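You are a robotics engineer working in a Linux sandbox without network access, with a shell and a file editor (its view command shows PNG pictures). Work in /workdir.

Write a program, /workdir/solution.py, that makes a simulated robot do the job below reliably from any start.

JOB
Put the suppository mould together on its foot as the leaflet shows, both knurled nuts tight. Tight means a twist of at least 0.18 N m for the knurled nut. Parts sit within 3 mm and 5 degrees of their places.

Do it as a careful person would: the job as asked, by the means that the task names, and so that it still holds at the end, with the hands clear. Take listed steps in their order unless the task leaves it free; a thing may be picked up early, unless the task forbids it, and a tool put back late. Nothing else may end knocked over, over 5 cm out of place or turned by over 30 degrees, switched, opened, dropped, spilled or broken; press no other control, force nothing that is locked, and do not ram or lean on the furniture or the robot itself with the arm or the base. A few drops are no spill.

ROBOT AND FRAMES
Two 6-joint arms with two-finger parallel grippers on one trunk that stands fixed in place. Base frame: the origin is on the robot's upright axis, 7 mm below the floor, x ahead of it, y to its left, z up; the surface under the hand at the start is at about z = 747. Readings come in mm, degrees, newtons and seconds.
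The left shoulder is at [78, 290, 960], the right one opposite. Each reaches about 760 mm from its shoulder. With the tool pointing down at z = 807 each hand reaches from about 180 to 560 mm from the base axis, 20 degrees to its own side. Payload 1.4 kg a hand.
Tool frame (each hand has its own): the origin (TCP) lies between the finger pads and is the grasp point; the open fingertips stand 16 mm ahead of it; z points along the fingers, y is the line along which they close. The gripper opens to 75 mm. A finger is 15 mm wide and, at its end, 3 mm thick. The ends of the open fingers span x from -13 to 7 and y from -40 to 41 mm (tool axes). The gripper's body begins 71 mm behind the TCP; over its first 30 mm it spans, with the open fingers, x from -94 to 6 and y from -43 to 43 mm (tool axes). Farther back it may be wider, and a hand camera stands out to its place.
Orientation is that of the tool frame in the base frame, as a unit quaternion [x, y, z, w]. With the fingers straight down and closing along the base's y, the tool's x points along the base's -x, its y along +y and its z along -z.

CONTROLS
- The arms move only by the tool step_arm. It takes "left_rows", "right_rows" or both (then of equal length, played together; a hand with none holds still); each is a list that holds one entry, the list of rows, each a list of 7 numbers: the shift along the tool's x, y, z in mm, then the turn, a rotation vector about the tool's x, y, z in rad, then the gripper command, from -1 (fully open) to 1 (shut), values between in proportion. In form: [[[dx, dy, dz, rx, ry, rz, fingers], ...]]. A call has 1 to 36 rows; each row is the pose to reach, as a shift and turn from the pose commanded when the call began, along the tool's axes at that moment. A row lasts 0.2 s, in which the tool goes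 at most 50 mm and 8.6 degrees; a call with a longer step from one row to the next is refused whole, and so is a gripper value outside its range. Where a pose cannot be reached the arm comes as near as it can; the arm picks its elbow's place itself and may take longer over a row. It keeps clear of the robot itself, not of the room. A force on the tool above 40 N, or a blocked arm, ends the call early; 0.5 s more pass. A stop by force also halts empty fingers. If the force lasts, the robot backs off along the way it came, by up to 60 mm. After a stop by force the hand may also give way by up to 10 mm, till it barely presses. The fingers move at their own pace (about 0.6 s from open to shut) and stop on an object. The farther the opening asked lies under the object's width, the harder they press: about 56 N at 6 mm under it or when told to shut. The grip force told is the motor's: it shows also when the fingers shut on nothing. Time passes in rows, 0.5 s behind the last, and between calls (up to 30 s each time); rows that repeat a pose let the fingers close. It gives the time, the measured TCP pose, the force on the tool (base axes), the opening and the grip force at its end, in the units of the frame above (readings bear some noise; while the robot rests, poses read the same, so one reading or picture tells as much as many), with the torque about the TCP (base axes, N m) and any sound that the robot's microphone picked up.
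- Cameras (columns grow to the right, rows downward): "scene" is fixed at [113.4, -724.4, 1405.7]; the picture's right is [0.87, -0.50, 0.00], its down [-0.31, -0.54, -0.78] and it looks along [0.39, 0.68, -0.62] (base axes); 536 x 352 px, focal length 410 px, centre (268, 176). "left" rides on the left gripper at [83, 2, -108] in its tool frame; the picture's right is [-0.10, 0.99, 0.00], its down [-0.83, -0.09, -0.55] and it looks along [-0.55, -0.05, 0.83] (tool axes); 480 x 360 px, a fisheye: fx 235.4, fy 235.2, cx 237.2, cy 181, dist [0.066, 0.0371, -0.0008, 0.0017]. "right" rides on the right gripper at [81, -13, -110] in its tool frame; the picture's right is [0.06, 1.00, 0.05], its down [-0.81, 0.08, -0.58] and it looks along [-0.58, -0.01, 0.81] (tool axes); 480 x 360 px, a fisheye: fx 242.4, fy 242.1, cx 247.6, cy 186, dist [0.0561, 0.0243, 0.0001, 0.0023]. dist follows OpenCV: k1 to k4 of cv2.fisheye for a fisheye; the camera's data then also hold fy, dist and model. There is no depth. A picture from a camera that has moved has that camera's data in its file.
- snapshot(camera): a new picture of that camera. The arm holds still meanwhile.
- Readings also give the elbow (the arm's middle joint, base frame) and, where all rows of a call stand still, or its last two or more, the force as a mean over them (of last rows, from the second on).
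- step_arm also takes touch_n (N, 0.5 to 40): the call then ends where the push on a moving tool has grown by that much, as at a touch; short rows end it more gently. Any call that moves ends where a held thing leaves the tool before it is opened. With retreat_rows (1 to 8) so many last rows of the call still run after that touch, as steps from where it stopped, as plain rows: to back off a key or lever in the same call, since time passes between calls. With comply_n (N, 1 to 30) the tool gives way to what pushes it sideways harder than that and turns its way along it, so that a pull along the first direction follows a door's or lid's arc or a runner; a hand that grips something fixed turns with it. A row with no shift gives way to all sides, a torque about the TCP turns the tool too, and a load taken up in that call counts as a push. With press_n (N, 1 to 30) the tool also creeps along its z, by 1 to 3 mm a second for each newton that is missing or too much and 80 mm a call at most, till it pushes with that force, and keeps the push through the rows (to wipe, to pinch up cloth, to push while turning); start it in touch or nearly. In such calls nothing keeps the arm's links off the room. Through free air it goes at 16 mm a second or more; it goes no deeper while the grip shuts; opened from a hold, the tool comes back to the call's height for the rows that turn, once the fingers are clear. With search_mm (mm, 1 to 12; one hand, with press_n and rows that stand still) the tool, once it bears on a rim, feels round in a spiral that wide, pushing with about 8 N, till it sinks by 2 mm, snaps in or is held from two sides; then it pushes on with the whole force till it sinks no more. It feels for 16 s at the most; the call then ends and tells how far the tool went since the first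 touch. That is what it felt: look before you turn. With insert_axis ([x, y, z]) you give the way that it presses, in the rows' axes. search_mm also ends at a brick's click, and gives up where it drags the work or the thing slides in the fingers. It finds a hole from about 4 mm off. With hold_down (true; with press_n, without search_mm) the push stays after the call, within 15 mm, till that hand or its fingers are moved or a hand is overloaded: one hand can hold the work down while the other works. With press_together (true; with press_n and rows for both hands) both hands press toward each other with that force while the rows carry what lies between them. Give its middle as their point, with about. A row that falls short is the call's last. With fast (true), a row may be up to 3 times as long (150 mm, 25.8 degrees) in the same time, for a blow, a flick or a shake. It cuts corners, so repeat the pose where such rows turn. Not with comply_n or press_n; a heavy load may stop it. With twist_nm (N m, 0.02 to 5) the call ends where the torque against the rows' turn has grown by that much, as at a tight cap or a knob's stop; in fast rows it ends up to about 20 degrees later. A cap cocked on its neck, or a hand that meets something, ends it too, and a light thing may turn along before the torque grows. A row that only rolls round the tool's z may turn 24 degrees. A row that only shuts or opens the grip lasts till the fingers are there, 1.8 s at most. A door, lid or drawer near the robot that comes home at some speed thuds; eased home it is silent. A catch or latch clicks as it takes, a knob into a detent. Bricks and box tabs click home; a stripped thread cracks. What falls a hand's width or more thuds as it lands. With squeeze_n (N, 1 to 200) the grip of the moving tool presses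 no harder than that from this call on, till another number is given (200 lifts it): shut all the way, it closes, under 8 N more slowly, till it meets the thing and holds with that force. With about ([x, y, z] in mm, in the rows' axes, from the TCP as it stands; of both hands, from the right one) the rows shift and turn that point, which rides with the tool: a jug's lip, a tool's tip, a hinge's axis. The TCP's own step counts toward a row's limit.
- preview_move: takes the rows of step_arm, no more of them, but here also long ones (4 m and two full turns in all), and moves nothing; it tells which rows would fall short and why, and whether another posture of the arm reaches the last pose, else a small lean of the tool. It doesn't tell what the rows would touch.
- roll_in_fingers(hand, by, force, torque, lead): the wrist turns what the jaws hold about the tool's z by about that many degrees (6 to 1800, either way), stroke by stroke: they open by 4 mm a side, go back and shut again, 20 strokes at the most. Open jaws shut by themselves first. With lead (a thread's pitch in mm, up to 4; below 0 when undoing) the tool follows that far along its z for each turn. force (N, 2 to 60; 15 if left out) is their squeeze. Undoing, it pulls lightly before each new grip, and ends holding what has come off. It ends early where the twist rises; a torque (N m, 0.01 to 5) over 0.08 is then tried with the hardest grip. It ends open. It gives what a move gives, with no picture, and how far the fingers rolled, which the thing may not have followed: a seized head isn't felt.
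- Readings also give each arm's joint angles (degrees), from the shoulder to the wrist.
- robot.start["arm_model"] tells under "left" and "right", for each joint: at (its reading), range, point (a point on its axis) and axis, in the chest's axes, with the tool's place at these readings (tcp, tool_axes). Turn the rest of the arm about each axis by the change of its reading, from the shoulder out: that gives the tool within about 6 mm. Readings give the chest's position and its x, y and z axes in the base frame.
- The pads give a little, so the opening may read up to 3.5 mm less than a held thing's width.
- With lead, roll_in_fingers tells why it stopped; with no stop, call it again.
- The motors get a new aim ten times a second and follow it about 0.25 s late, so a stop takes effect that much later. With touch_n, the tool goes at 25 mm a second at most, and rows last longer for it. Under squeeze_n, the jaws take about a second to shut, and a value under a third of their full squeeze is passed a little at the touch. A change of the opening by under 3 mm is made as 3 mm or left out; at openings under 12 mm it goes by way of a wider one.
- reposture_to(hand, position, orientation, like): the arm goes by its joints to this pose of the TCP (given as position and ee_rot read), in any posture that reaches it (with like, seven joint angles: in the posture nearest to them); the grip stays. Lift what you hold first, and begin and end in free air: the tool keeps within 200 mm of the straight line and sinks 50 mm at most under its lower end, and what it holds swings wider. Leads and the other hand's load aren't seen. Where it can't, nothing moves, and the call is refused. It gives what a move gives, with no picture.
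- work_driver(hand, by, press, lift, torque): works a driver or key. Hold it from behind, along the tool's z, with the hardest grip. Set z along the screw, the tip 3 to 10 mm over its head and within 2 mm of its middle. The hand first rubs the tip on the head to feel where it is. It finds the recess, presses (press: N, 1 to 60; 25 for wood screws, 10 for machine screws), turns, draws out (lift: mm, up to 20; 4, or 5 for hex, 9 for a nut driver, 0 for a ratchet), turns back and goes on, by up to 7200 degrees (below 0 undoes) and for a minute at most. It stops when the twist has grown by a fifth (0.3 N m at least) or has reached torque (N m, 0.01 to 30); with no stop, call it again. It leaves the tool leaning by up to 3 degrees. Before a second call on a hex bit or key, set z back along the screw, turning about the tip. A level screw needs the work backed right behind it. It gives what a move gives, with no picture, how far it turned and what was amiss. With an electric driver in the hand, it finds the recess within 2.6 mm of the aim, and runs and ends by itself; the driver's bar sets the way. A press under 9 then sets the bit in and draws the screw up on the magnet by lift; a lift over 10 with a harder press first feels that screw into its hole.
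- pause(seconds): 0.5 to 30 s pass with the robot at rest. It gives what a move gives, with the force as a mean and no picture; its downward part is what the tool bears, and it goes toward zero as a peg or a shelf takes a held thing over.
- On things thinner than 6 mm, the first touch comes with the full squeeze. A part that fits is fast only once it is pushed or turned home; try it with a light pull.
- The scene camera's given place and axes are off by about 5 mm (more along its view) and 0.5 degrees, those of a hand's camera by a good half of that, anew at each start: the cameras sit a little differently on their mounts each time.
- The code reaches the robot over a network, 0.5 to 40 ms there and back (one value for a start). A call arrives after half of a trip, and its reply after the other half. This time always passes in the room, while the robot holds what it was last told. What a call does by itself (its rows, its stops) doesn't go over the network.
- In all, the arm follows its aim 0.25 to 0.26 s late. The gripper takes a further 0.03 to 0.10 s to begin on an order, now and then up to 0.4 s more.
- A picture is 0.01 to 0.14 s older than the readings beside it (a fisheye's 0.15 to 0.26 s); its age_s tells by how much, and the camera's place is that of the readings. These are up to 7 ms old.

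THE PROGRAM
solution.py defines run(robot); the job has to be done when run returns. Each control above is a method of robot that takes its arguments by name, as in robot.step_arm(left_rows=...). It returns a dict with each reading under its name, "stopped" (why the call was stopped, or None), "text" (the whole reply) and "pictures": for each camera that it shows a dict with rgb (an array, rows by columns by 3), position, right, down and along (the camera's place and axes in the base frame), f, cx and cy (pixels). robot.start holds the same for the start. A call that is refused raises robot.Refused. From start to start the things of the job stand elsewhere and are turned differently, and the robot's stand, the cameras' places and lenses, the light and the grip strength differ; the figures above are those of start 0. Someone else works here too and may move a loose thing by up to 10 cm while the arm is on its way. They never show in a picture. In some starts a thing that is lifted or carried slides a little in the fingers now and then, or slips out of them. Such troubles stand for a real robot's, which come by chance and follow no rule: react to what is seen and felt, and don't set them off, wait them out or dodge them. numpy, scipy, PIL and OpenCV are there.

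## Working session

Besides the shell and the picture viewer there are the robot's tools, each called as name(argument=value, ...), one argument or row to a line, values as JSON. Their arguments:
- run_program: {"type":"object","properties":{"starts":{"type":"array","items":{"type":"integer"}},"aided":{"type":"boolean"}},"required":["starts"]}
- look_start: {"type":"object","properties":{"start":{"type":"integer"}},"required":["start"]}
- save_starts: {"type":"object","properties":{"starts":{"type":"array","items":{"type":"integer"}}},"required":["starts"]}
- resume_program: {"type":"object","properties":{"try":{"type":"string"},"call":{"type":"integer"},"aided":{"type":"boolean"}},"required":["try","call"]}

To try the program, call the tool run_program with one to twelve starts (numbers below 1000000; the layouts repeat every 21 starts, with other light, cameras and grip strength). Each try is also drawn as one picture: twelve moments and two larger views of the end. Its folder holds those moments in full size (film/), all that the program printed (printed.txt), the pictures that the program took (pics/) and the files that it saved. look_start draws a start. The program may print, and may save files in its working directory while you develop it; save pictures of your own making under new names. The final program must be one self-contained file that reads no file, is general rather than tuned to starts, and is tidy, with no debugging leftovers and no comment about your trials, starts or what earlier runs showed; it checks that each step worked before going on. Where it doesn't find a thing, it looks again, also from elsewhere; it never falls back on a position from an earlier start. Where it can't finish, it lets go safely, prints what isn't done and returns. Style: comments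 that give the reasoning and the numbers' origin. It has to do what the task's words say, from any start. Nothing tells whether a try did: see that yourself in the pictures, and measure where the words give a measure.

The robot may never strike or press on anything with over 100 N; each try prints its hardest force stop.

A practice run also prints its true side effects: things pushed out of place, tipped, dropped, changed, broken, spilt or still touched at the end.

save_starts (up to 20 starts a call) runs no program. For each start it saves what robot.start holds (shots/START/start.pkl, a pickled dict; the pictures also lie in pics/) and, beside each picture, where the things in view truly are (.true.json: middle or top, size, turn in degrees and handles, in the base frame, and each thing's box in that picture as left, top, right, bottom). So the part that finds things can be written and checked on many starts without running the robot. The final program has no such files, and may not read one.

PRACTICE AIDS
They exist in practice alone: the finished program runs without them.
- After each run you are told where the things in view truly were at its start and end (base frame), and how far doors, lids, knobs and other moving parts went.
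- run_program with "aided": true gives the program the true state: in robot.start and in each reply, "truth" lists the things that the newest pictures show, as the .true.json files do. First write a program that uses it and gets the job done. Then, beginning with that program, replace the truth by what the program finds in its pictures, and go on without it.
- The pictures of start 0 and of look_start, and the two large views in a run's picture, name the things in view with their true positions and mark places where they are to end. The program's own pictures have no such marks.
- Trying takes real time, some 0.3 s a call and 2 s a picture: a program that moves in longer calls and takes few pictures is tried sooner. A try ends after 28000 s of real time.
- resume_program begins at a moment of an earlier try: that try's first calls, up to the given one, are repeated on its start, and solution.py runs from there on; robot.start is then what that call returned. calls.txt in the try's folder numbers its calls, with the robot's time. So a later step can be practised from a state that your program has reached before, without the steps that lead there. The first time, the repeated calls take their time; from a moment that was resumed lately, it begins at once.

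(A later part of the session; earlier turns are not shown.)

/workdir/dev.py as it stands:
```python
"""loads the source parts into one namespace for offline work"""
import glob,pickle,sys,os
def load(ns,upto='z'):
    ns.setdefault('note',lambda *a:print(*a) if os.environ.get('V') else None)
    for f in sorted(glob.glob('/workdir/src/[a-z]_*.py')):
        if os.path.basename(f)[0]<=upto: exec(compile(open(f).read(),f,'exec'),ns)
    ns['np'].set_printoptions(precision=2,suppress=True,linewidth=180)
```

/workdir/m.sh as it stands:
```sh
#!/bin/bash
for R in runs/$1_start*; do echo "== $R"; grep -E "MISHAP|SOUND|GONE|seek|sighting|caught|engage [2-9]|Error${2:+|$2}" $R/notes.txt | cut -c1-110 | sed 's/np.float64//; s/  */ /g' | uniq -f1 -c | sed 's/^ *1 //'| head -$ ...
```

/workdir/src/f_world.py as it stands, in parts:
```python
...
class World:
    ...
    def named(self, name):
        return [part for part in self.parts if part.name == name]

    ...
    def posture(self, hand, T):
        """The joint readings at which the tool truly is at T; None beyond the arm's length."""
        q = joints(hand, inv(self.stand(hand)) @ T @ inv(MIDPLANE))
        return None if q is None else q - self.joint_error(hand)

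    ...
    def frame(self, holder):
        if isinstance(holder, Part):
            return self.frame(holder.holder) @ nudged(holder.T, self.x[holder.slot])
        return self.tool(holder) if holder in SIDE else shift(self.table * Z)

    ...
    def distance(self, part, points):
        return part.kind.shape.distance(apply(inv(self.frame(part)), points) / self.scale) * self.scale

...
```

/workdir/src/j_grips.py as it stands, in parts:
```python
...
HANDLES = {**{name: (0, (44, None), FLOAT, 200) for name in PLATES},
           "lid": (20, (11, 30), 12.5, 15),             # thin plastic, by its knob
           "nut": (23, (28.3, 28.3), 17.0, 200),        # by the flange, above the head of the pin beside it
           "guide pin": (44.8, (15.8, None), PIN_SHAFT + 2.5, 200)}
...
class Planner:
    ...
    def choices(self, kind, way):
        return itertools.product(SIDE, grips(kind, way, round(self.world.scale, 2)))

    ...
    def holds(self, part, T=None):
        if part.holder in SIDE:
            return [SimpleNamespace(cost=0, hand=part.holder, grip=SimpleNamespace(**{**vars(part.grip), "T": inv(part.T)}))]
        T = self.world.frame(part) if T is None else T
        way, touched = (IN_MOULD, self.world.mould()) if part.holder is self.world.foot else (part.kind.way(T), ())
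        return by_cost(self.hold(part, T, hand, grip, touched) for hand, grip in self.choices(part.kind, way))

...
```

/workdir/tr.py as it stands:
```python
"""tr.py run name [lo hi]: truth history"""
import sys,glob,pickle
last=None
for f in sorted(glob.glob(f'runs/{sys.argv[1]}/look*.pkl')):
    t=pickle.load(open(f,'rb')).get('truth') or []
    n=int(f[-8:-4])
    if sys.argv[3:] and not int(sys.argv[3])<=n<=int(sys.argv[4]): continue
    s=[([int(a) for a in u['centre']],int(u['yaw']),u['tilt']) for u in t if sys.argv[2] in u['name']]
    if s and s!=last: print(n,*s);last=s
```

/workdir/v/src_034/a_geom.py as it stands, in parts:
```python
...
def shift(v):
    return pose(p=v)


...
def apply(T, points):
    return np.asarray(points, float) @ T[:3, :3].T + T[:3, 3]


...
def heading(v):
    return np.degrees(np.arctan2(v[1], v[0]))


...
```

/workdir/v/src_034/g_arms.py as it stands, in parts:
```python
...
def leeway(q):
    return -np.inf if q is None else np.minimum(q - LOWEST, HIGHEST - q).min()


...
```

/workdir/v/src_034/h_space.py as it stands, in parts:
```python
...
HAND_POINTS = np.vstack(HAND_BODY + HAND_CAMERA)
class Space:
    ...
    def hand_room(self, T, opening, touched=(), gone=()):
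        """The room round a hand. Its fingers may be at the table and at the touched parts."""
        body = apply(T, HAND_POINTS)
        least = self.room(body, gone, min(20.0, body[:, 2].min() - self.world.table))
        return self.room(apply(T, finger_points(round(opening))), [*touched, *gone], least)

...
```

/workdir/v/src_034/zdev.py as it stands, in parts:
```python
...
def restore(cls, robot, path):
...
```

View /workdir/runs/035_start47/film.png

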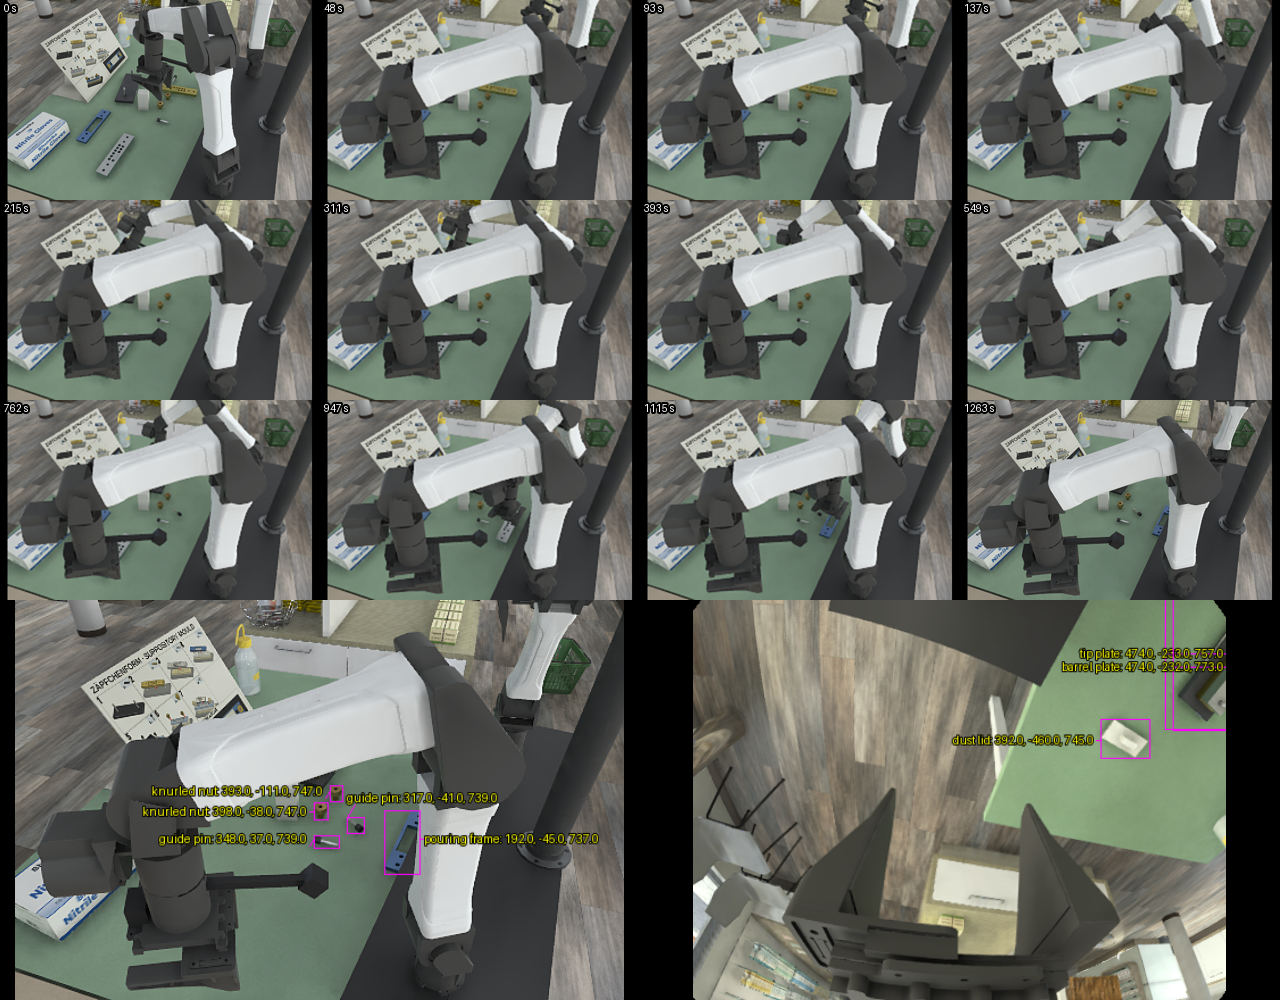

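```bash
cd /workdir && awk '$1>=245' runs/035_start55/notes.txt | grep -E "MISHAP|SOUND|GONE|seek|sighting|pick|set down|seated" | cut -c1-100 | sed 's/np.float64//; s/  */ /g' | uniq -f1 -c | sed 's/^ *1 //' | head -50; for a in "48 628 655" "59 548 562" "52 830 846"; do set -- $a; echo == $1; awk -v a=$2 -v b=$3 '$1>=a && $1<=b' runs/035_start$1/notes.txt | grep -vE "settle|CHECK|look" | cut -c1-110; done
```

```text
245 sighting None
248 sighting ((0.56), array([220.78, 368.32, 740.4 ]), 0, 502)
      6 251 sighting None
266 sighting ((0.5), array([255.95, 503.85, 740.35]), 0, 519)
      9 269 sighting None
291 pick right pouring frame 30 0 way 0
294 MISHAP the pouring frame is not where it was
296 GONE pouring frame None [451. -58.96 0.29] 0
296 seek pouring frame [451. -58.96 0.29]
299 sighting ((0.46), array([455.85, -57.8 , 736.92]), 0, 244)
301 sighting ((0.44), array([457.72, -57.42, 737. ]), 0, 202)
303 sighting ((0.44), array([452.57, -60.93, 737.05]), 0, 194)
306 sighting ((0.89), array([453.57, -57.36, 737.06]), 0, 362)
306 pick right pouring frame 20 0 way 0
310 MISHAP the pouring frame is not where it was
312 GONE pouring frame None [453.57 -57.26 0.02] 0
312 seek pouring frame [453.57 -57.26 0.02]
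315 sighting ((0.47), array([455.88, -57.85, 736.89]), 0, 243)
317 sighting ((0.47), array([457.26, -57.46, 736.99]), 0, 201)
319 sighting ((0.44), array([452.68, -60.82, 737.05]), 0, 194)
322 sighting ((0.86), array([448.65, -57.47, 736.96]), 0, 357)
322 pick right pouring frame 36 0 way 0
325 MISHAP the pouring frame is not where it was
327 GONE pouring frame None [448.64 -57.45 0. ] 0
327 seek pouring frame [448.64 -57.45 0. ]
330 sighting ((0.45), array([453.77, -59.67, 736.89]), 0, 244)
332 sighting ((0.44), array([457.55, -57.04, 736.77]), 0, 203)
334 sighting ((0.46), array([452.67, -60.76, 736.91]), 0, 193)
337 sighting ((0.82), array([450.36, -57.21, 736.86]), 0, 349)
337 pick right pouring frame 30 0 way 0
340 MISHAP the pouring frame is not where it was
342 GONE pouring frame None [449.6 -57.96 0.03] 0
342 seek pouring frame [449.6 -57.96 0.03]
345 sighting ((0.5), array([455.88, -57.76, 736.76]), 0, 245)
347 sighting ((0.45), array([457.45, -57.02, 736.82]), 0, 203)
349 sighting ((0.43), array([452.5 , -60.75, 736.89]), 0, 194)
352 sighting ((0.84), array([450.95, -58.6 , 737.1 ]), 0, 350)
352 pick right pouring frame 0 0 way 0
367 MISHAP the pouring frame has turned in the fingers
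369 set down pouring frame [300. -0. 736.89]
378 pick right pouring frame 0 0 way 0
389 MISHAP the right arm stopped: stopped in row 19 (right hand): the held thing left the tool; the 
392 seek pouring frame [ 452.94 -191.64 105.52]
395 sighting ((0.46), array([ 410.82, -155.27, 736.95]), 0, 223)
397 sighting None
399 sighting ((0.55), array([ 408.43, -159.84, 736.78]), 0, 196)
401 sighting ((0.55), array([ 403.92, -163.73, 736.79]), 0, 355)
404 sighting None
406 sighting ((0.78), array([ 406. , -167.2 , 736.78]), 0, 382)
409 MISHAP the pouring frame is not where it was
== 48
628   shut 25.50 27.17
629   twists [0.0, 0.0]
633   regrip [-1.32  0.84  0.12] 2.96
634   shut 25.20 27.17
635   twists [0.0, 0.0]
639   regrip [-1.3   1.89 -0.15] 2.28
640   shut 25.70 27.17
641 MISHAP the right arm stopped: stopped in row 13 (right hand): the held thing left the tool; the commanded 
645   jolted lid 0.47 1.00 [ 1.42 -0.2  -0.04 -0.01 -0.   -0.35]
645   jolted nut 0.14 0.82 [-0.52 -0.05 -2.92 -0.28 -0.33 -0.01]
645   jolted nut 0.35 0.84 [-0.26  0.11 -2.83 -0.34 -1.03  0.01]
655   shut 25.70 27.17
== 59
553   shut 11.00 10.78
554   in hand [ 0.11 -0.   -0.74] [ 0.16 -0.05  0.21]
556   jolted lid 0.60 1.00 [  1.65  -0.04 -10.89  -0.06  -4.63  -0.19]
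556 fit lid
558 MISHAP the lid has turned in the fingers
560 fit lid
== 52
835   shut 32.40 30.90
836   in hand [-0.91  0.1  -1.85] [-0.33 -0.37  0.32]
838 fit lid
841   jolted lid 0.21 1.00 [ 0.99 -0.03 -5.73  0.17 -2.75  0.17]
841 MISHAP the lid has turned in the fingers
843 fit lid
```

```bash
cd /workdir && cat > mm.py <<'E'
"""mm.py run:call ... montage of the nearest overlays"""
import cv2,numpy as np,sys,glob
ims=[]
for a in sys.argv[1:]:
    if ':' in a: run,a=a.split(':')
    f=min(glob.glob(f'runs/{run}/look*.jpg'),key=lambda f:abs(int(f[-8:-4])-int(a)))
    im=cv2.resize(cv2.imread(f),None,fx=.42,fy=.42,interpolation=cv2.INTER_AREA);cv2.putText(im,f[-8:-4],(3,15),0,.5,(0,255,255));ims.append(im)
c=min(len(ims),3)
while len(ims)%c: ims.append(ims[0]*0)
cv2.imwrite('v/m.png',np.vstack([np.hstack(ims[i:i+c]) for i in range(0,len(ims),c)]))
E
python3 mm.py 035_start55:220 242 035_start47:371 374 390 398; python3 tr.py 035_start55 pouring 205 300 | cut -c1-80;  python3 tr.py 035_start55 guide 205 600 | cut -c1-80 | head
```

```text
206 ([381, 140, 742], 27, 0)
215 ([380, 138, 781], 27, 1)
220 ([456, -56, 752], 41, 8)
206 ([631, -247, 744], 122, 84) ([399, -105, 744], -84, 84)
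220 ([631, -247, 744], 122, 84) ([399, -102, 744], -82, 85)
278 ([631, -247, 744], 122, 84)
281 ([631, -247, 744], 122, 84) ([399, -102, 744], -82, 85)
283 ([631, -247, 744], 122, 84)
286 ([631, -247, 744], 122, 84) ([399, -102, 744], -82, 85)
362 ([631, -247, 744], 122, 84) ([399, -102, 744], -82, 86)
364 ([631, -247, 744], 122, 84) ([399, -102, 744], -82, 83)
392 ([631, -247, 744], 122, 84) ([398, -103, 744], -82, 83)
438 ([631, -247, 744], 122, 84) ([366, -103, 744], -73, 83)
```

View /workdir/v/m.png

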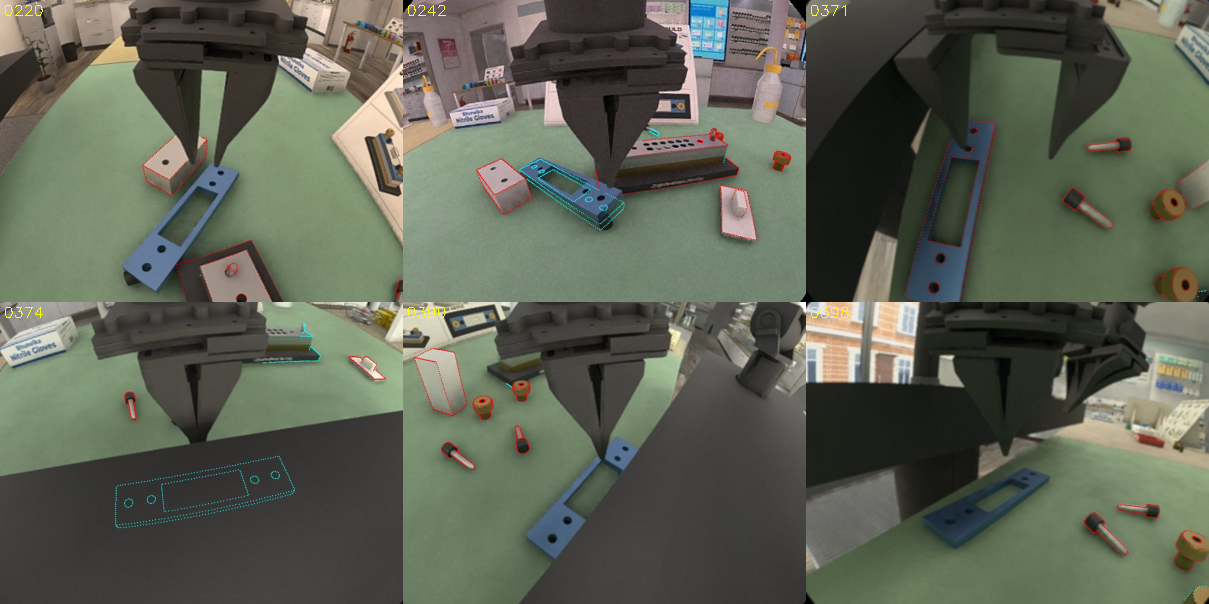

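```bash
cd /workdir && cat > ck.py <<'E'
"""offline job from a checkpoint"""
from dev import *
import time
load(globals(),'l')
_n=note;exec(open('src/zdev.py').read());note=_n
def job(run,call):
    f=min(glob.glob(f'runs/{run}/ck*.pkl'),key=lambda f:abs(int(f.split('ck')[-1][:-4])-call))
    return restore(Job,SimpleNamespace(),f)
E
export OMP_NUM_THREADS=1 OPENBLAS_NUM_THREADS=1; python3 - <<'E'
from ck import *
J=job('035_start55',660);w,P,S=J.world,J.planner,J.space
p=[p for p in w.named('guide pin') if p.holder=='table'][0];T=w.frame(p);print(T[:3,3],heading(T[:3,2]))
for h,g in P.choices(p.kind,0):
    U=T@g.T;m=leeway(w.posture(h,U))
    if m>-20: print(h,g.lean,g.skew,f'{m:.0f} {leeway(w.posture(h,shift(45*Z)@U)):.0f} room {S.hand_room(U,25,(),[p]):.0f}',w.posture(h,U).round(), [(o.name,round(w.distance(o,apply(U,HAND_POINTS)).min())) for o in w.parts if w.distance(o,apply(U,HAND_POINTS)).min()<4])
print([(o.name,len(P.holds(o))) for o in w.parts if o.holder=='table' and o.name in HANDLES])
E
grep -E "pick|set down|MISHAP" runs/035_start55/notes.txt | awk '$1>430' | cut -c1-80 | uniq -f1 | head -20; grep "^13" v/b.txt
```

```text
[ 602.22 -261.77  739.6 ] 28.03713602344808
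right 30 0 22 19 room -5 [  5.  68.  52.  31.  79. -24.] []
right 36 0 36 34 room -5 [  4.  62.  66.  17.  76. -24.] [('pouring frame', 4)]
right 41 0 44 43 room -5 [  3.  59.  74.   7.  74. -23.] [('barrel plate', -1), ('pouring frame', -4), ('nut', 2)]
right 36 35 3 -4 room -5 [  1.  78.  33.  50.  59. -61.] []
right 41 35 13 9 room -5 [ -1.  73.  43.  42.  54. -60.] []
right 30 -35 25 22 room -5 [ 8. 67. 55. 28. 98.  9.] []
right 36 -35 38 37 room 1 [ 8. 61. 68. 14. 99.  9.] [('pouring frame', 1)]
right 41 -35 47 46 room -2 [  9.  58.  77.   4. 100.   8.] [('barrel plate', -2), ('pouring frame', -4)]
right -15 35 -3 -13 room -3 [ -1.  81.  27.  64.  77. 113.] []
right -30 35 2 2 room -1 [ -5.  74.  50.  43.  63. 111.] []
[('lid', 15), ('nut', 77), ('nut', 67), ('guide pin', 0)]
438 pick right pouring frame 0 0 way 0
451 MISHAP the pouring frame has turned in the fingers
492 pick right pouring frame 0 0 way -1
511 pick right guide pin 0 0 way 0
524 set down guide pin [352.35 -61.4  739.73]
532 pick right guide pin -30 0 way 0
575 pick right guide pin 0 0 way -1
592 MISHAP there is no way to get at the guide pin
13 10s fr0 fr15 fr0 fr0 R:tipl20(1) [tip r0 0.0] [bar r10 1.0] [pou r20 0.7] R:guir10(1) [gui r-30 1.0] R:guir36(10) [gui r-30 1.0] [nut r0 1.9] [nut r0 1.9] [lid r0 0.0]
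```

```bash
cd /workdir && ls && wc -l src/*.py && cat build.py && cat src/a_geom.py src/b_shapes.py
```

```text
ba.py
build.py
ck.py
crop.py
dev.py
dry.py
ed.py
fing.py
kin.py
lay.py
lk.py
ls.py
m.sh
mem.py
mm.py
mont.py
n.sh
off.py
pics
plot.py
runs
shots
solution.py
src
start0
t0.py
t1.py
t10.py
t11.py
t12.py
t13.py
t14.py
t15.py
t16.py
t2.py
t3.py
t4.py
t5.py
t6.py
t7.py
t8.py
t9.py
tab.py
tr.py
v
zoom.py
   146 src/a_geom.py
    99 src/b_shapes.py
    94 src/base0.py
    94 src/c_parts.py
    59 src/d_hand.py
    36 src/e1.py
    18 src/e2.py
    11 src/e3.py
    23 src/e4.py
   231 src/e_view.py
   339 src/f_world.py
    91 src/g_arms.py
    73 src/h_space.py
   218 src/i_mover.py
   281 src/j_grips.py
   126 src/k_handle.py
   385 src/l_job.py
     0 src/x0.py
    22 src/x1.py
    18 src/x2.py
    20 src/x3.py
    14 src/x4.py
    17 src/x5.py
    22 src/x6.py
    24 src/x7.py
    55 src/zdev.py
  2516 total
"""build.py [final | experiment.py] [checkpoint]"""
import glob,sys,os,re
src=''.join(open(f).read() for f in sorted(glob.glob('/workdir/src/[a-z]_*.py')))
a=sys.argv[1:]
if a[:1]==['final']:
    src=''.join(l for l in src.splitlines(True) if not l.rstrip().endswith('#DEV'))
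    src=re.sub(r'\n{4,}','\n\n\n',src)
else:
    src+=open('/workdir/src/zdev.py').read()
    src+=f'\nRESUME = {os.path.abspath(a[1]) if a[1:] else None!r}\n'+open(f'/workdir/src/{a[0]}.py').read()
compile(src,'s','exec');open('/workdir/solution.py','w').write(src)
import functools
import heapq
import itertools
from types import SimpleNamespace

import cv2
import numpy as np
from scipy import ndimage
from scipy.linalg import block_diag
from scipy.spatial.transform import Rotation

# ----------------------------------------------------------------------------------------------
# Poses (4 x 4 matrices, mm and degrees) and the arms' kinematics
# ----------------------------------------------------------------------------------------------

X, Y, Z = np.eye(3)
DOWN = np.diag([-1.0, 1.0, -1.0])       # fingers straight down, closing along the base's y
SIDE = {"left": 1.0, "right": -1.0}


def rot(vector):
    return Rotation.from_rotvec(vector).as_matrix()


def rotvec(R):
    return Rotation.from_matrix(R).as_rotvec()


def rx(deg):
    c, s = np.cos(np.radians(deg)), np.sin(np.radians(deg))
    return np.array([[1, 0, 0], [0, c, -s], [0, s, c]])


def ry(deg):
    c, s = np.cos(np.radians(deg)), np.sin(np.radians(deg))
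    return np.array([[c, 0, s], [0, 1, 0], [-s, 0, c]])


def rz(deg):
    c, s = np.cos(np.radians(deg)), np.sin(np.radians(deg))
    return np.array([[c, -s, 0], [s, c, 0], [0, 0, 1]])


def pose(R=np.eye(3), p=(0, 0, 0)):
    T = np.eye(4)
    T[:3, :3], T[:3, 3] = R, p
    return T


def shift(v):
    return pose(p=v)


def inv(T):
    return pose(T[:3, :3].T, -T[:3, :3].T @ T[:3, 3])


def apply(T, points):
    return np.asarray(points, float) @ T[:3, :3].T + T[:3, 3]


def norm(v):
    return np.sqrt(np.sum(np.square(v), axis=-1))


def unit(v):
    return v / (norm(v)[..., None] + 1e-12)


def angle(R):
    return np.degrees(np.arccos(np.clip((np.trace(R[:3, :3]) - 1) / 2, -1, 1)))


def angle_between(a, b):
    return np.degrees(np.arccos(np.clip(unit(a) @ unit(b), -1, 1)))


def heading(v):
    return np.degrees(np.arctan2(v[1], v[0]))


def wrap(deg, period=360.0):
    return (deg + period / 2) % period - period / 2


def turned_about(R, point):
    """The motion that turns by R about a fixed point."""
    return pose(R, point - R @ point)


def nudged(T, d):
    """T shifted by d[:3] and turned about its own origin by the rotation vector d[3:] (outer axes)."""
    return pose(rot(d[3:]) @ T[:3, :3], T[:3, 3] + d[:3])


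def gap(T, U):
    """The d for which nudged(U, d) is T."""
    return np.r_[T[:3, 3] - U[:3, 3], rotvec(T[:3, :3] @ U[:3, :3].T)]


def aligned(a, b):
    """The smallest rotation that takes direction a to direction b."""
    return rot(unit(np.cross(a, b)) * np.radians(angle_between(a, b)))


# The links as robot.start["arm_model"] gives them. The last two axes meet, which makes the
# inverse kinematics closed-form. Angles here are those of the right arm; the left one is mirrored.
SHOULDER = {hand: np.array([60.0, 300.0 * side, 960.0]) for hand, side in SIDE.items()}
SHOULDER_OUT, UPPER_ARM, FOREARM, FOREARM_BEND, WRIST = 20.0, 264.0, 252.2, 103.76, 74.0
WRIST_TO_TCP = np.array([44.0, 0.0, 166.3])


def forward(hand, q):
    pitch = 90 - q[1] - q[2] - q[3]
    rises = np.radians([90 - q[1], FOREARM_BEND - q[1] - q[2], pitch])
    links = np.array([UPPER_ARM, FOREARM, WRIST])
    wrist = SHOULDER[hand] + rz(q[0]) @ [SHOULDER_OUT + links @ np.cos(rises), 0, links @ np.sin(rises)]
    R = rz(q[0]) @ ry(-90 - pitch) @ DOWN @ rx(q[4] - 90) @ rz(q[5])
    return pose(R, wrist + R @ WRIST_TO_TCP)


def joints(hand, T):
    """The six joint angles for a tool pose, elbow up; None beyond the arm's length."""
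    wrist = T[:3, 3] - T[:3, :3] @ WRIST_TO_TCP - SHOULDER[hand]
    swing = heading(wrist)
    x, _, z = (rz(-swing) @ T[:3, :3]).T
    pitch = np.arctan2(z[0], -z[2]) - np.pi / 2
    c, s = np.cos(pitch), np.sin(pitch)
    roll = np.arctan2(x[1] * (c * z[0] + s * z[2]) - z[1] * (c * x[0] + s * x[2]), s * x[0] - c * x[2])
    out, up = np.hypot(wrist[0], wrist[1]) - SHOULDER_OUT - WRIST * c, wrist[2] - WRIST * s
    span = np.hypot(out, up)
    cosine = (UPPER_ARM ** 2 + span ** 2 - FOREARM ** 2) / (2 * UPPER_ARM * span)
    if abs(cosine) > 1:
        return None
    rise = np.arctan2(up, out) + np.arccos(cosine)
    fall = np.arctan2(up - UPPER_ARM * np.sin(rise), out - UPPER_ARM * np.cos(rise))
    rise, fall, pitch, roll, side = np.degrees([rise, fall, pitch, roll, np.arcsin(min(max(z[1], -1), 1))])
    return np.array([swing, 90 - rise, FOREARM_BEND - 90 + rise - fall, 90 - FOREARM_BEND + fall - pitch,
                     90 - side, roll])


def reading(reply, hand):
    """The tool's pose as the motors tell it."""
    return pose(Rotation.from_quat(reply[hand + "_ee_rot"]).as_matrix(), reply[hand + "_position"])


# ----------------------------------------------------------------------------------------------
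# Shapes: solids that hide and obstruct, and the edges that a camera sees of them
# ----------------------------------------------------------------------------------------------

class Shape:
    """A thing as boxes and upright cylinders. Every edge sample has a point, a direction, the normals
    of the two faces that meet there, and a weight each as an outline and as a crease."""

    def __init__(self):
        self.boxes, self.cylinders, self.cones = [], [], []
        self.samples = np.zeros((0, 14))

    def edge(self, points, along, n1, n2, outline, crease):
        columns = [np.broadcast_to(np.asarray(v, float), points.shape) for v in (points, along, n1, n2)]
        if outline or crease:
            self.samples = np.vstack([self.samples, np.hstack(columns + [np.tile([outline, crease], (len(points), 1))])])
        return self

    def line(self, a, b, n1, n2, outline=1.0, crease=1.0, step=3.0):
        a, b = np.array(a, float), np.array(b, float)
        n = max(2, int(norm(b - a) / step))
        return self.edge(a + np.outer((np.arange(n) + .5) / n, b - a), unit(b - a), n1, n2, outline, crease)

    def rectangle(self, hx, hy, z, face, outline=1.0, crease=1.0, wall=1.0):
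        for s in (-1, 1):
            self.line((-hx, s * hy, z), (hx, s * hy, z), face * Z, wall * s * Y, outline, crease)
            self.line((s * hx, -hy, z), (s * hx, hy, z), face * Z, wall * s * X, outline, crease, step=2.0)
        return self

    def circle(self, x, y, z, r, face, outline=1.0, crease=1.0, wall=1.0, n=16):
        a = np.arange(n) * 2 * np.pi / n
        out = np.c_[np.cos(a), np.sin(a), 0 * a]
        return self.edge([x, y, z] + r * out, np.cross(Z, out), face * Z, wall * out, outline, crease)

    def box(self, hx, hy, z0, z1, top=(1.0, 1.0), bottom=(1.0, 0.0), upright=1.0):
        self.boxes.append((hx, hy, z0, z1))
        for sx, sy in itertools.product((-1, 1), repeat=2):
            self.line((sx * hx, sy * hy, z0), (sx * hx, sy * hy, z1), sx * X, sy * Y, upright, 0.0)
        return self.rectangle(hx, hy, z1, 1, *top).rectangle(hx, hy, z0, -1, *bottom)

    def cylinder(self, x, z0, z1, r0, r1=None, weight=1.0):
        r1 = r0 if r1 is None else r1
        self.cylinders.append((x, z0, z1, min(r0, r1)))
        n = max(2, int((z1 - z0) / 1.5))
        for t in (np.arange(n) + .5) / n:
            self.cones.append((x, z0 + t * (z1 - z0), r0 + t * (r1 - r0), (r1 - r0) / (z1 - z0), weight))
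        return self

    def hull(self):
        """Points along the solids' upper and lower rims, at most 12 mm apart."""
        points = [(x + r * np.cos(a), r * np.sin(a), z) for x, z0, z1, r in self.cylinders
                  for z in (z0, z1) for a in np.arange(8) * np.pi / 4]
        for hx, hy, z0, z1 in self.boxes:
            xs, ys = (np.linspace(-h, h, 2 + int(h / 6)) for h in (hx, hy))
            points += [(x, y, z) for x in xs for y in ys for z in (z0, z1) if abs(x) == hx or abs(y) == hy]
        return np.array(points)

    def edges(self, eye):
        """Points, directions and weights of the edges as seen from eye; weight 0 where they face away."""
        S = self.samples
        sight = eye - S[:, :3]
        faces = (np.sum(sight * S[:, 6:9], 1) > 0).astype(int) + (np.sum(sight * S[:, 9:12], 1) > 0)
        points, along, weights = [S[:, :3]], [S[:, 3:6]], [(faces == 1) * S[:, 12] + (faces == 2) * S[:, 13]]
        if self.cones:
            x, z, r, slope, weight = np.array(self.cones).T
            towards = np.arctan2(eye[1], eye[0] - x)
            cosine = (r + slope * (eye[2] - z)) / (np.hypot(eye[0] - x, eye[1]) + 1e-9)
            for s in (-1, 1):
                a = towards + s * np.arccos(np.clip(cosine, -1, 1))
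                out = np.c_[np.cos(a), np.sin(a), 0 * a]
                points.append(np.c_[x, 0 * x, z] + r[:, None] * out)
                along.append(unit(Z + slope[:, None] * out))
                weights.append(weight * (abs(cosine) < .9))
        return np.vstack(points), np.vstack(along), np.concatenate(weights)

    def hides(self, eye, points, grow):
        """Whether the solids, grown by so many mm, lie between eye and each point."""
        d = points - eye
        d = np.where(abs(d) < 1e-9, 1e-9, d)
        hidden = np.zeros(len(points), bool)
        for hx, hy, z0, z1 in self.boxes:
            a, b = (np.array([-hx, -hy, z0]) - grow - eye) / d, (np.array([hx, hy, z1]) + grow - eye) / d
            hidden |= np.maximum(np.minimum(a, b).max(1), 0) < np.minimum(np.maximum(a, b).min(1), 1)
        for x, z0, z1, r in self.cylinders:
            e = eye[:2] - [x, 0]
            dd = np.sum(d[:, :2] ** 2, 1)
            mid = -(d[:, :2] @ e) / dd
            half = np.sqrt(np.maximum(mid ** 2 - (e @ e - (r + grow) ** 2) / dd, 0))
            a, b = (z0 - grow - eye[2]) / d[:, 2], (z1 + grow - eye[2]) / d[:, 2]
            enter, leave = np.maximum(mid - half, np.minimum(a, b)), np.minimum(mid + half, np.maximum(a, b))
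            hidden |= np.maximum(enter, 0) < np.minimum(leave, 1)
        return hidden

    def distance(self, points):
        """How far each point lies outside the solids; negative inside."""
        beyond = [abs(points - (z0 + z1) / 2 * Z) - [hx, hy, (z1 - z0) / 2] for hx, hy, z0, z1 in self.boxes]
        beyond += [np.stack([np.hypot(points[..., 0] - x, points[..., 1]) - r, abs(points[..., 2] - (z0 + z1) / 2) - (z1 - z0) / 2], -1)
                   for x, z0, z1, r in self.cylinders]
        return np.min([norm(np.maximum(d, 0)) + np.minimum(d.max(-1), 0) for d in beyond], 0)
```

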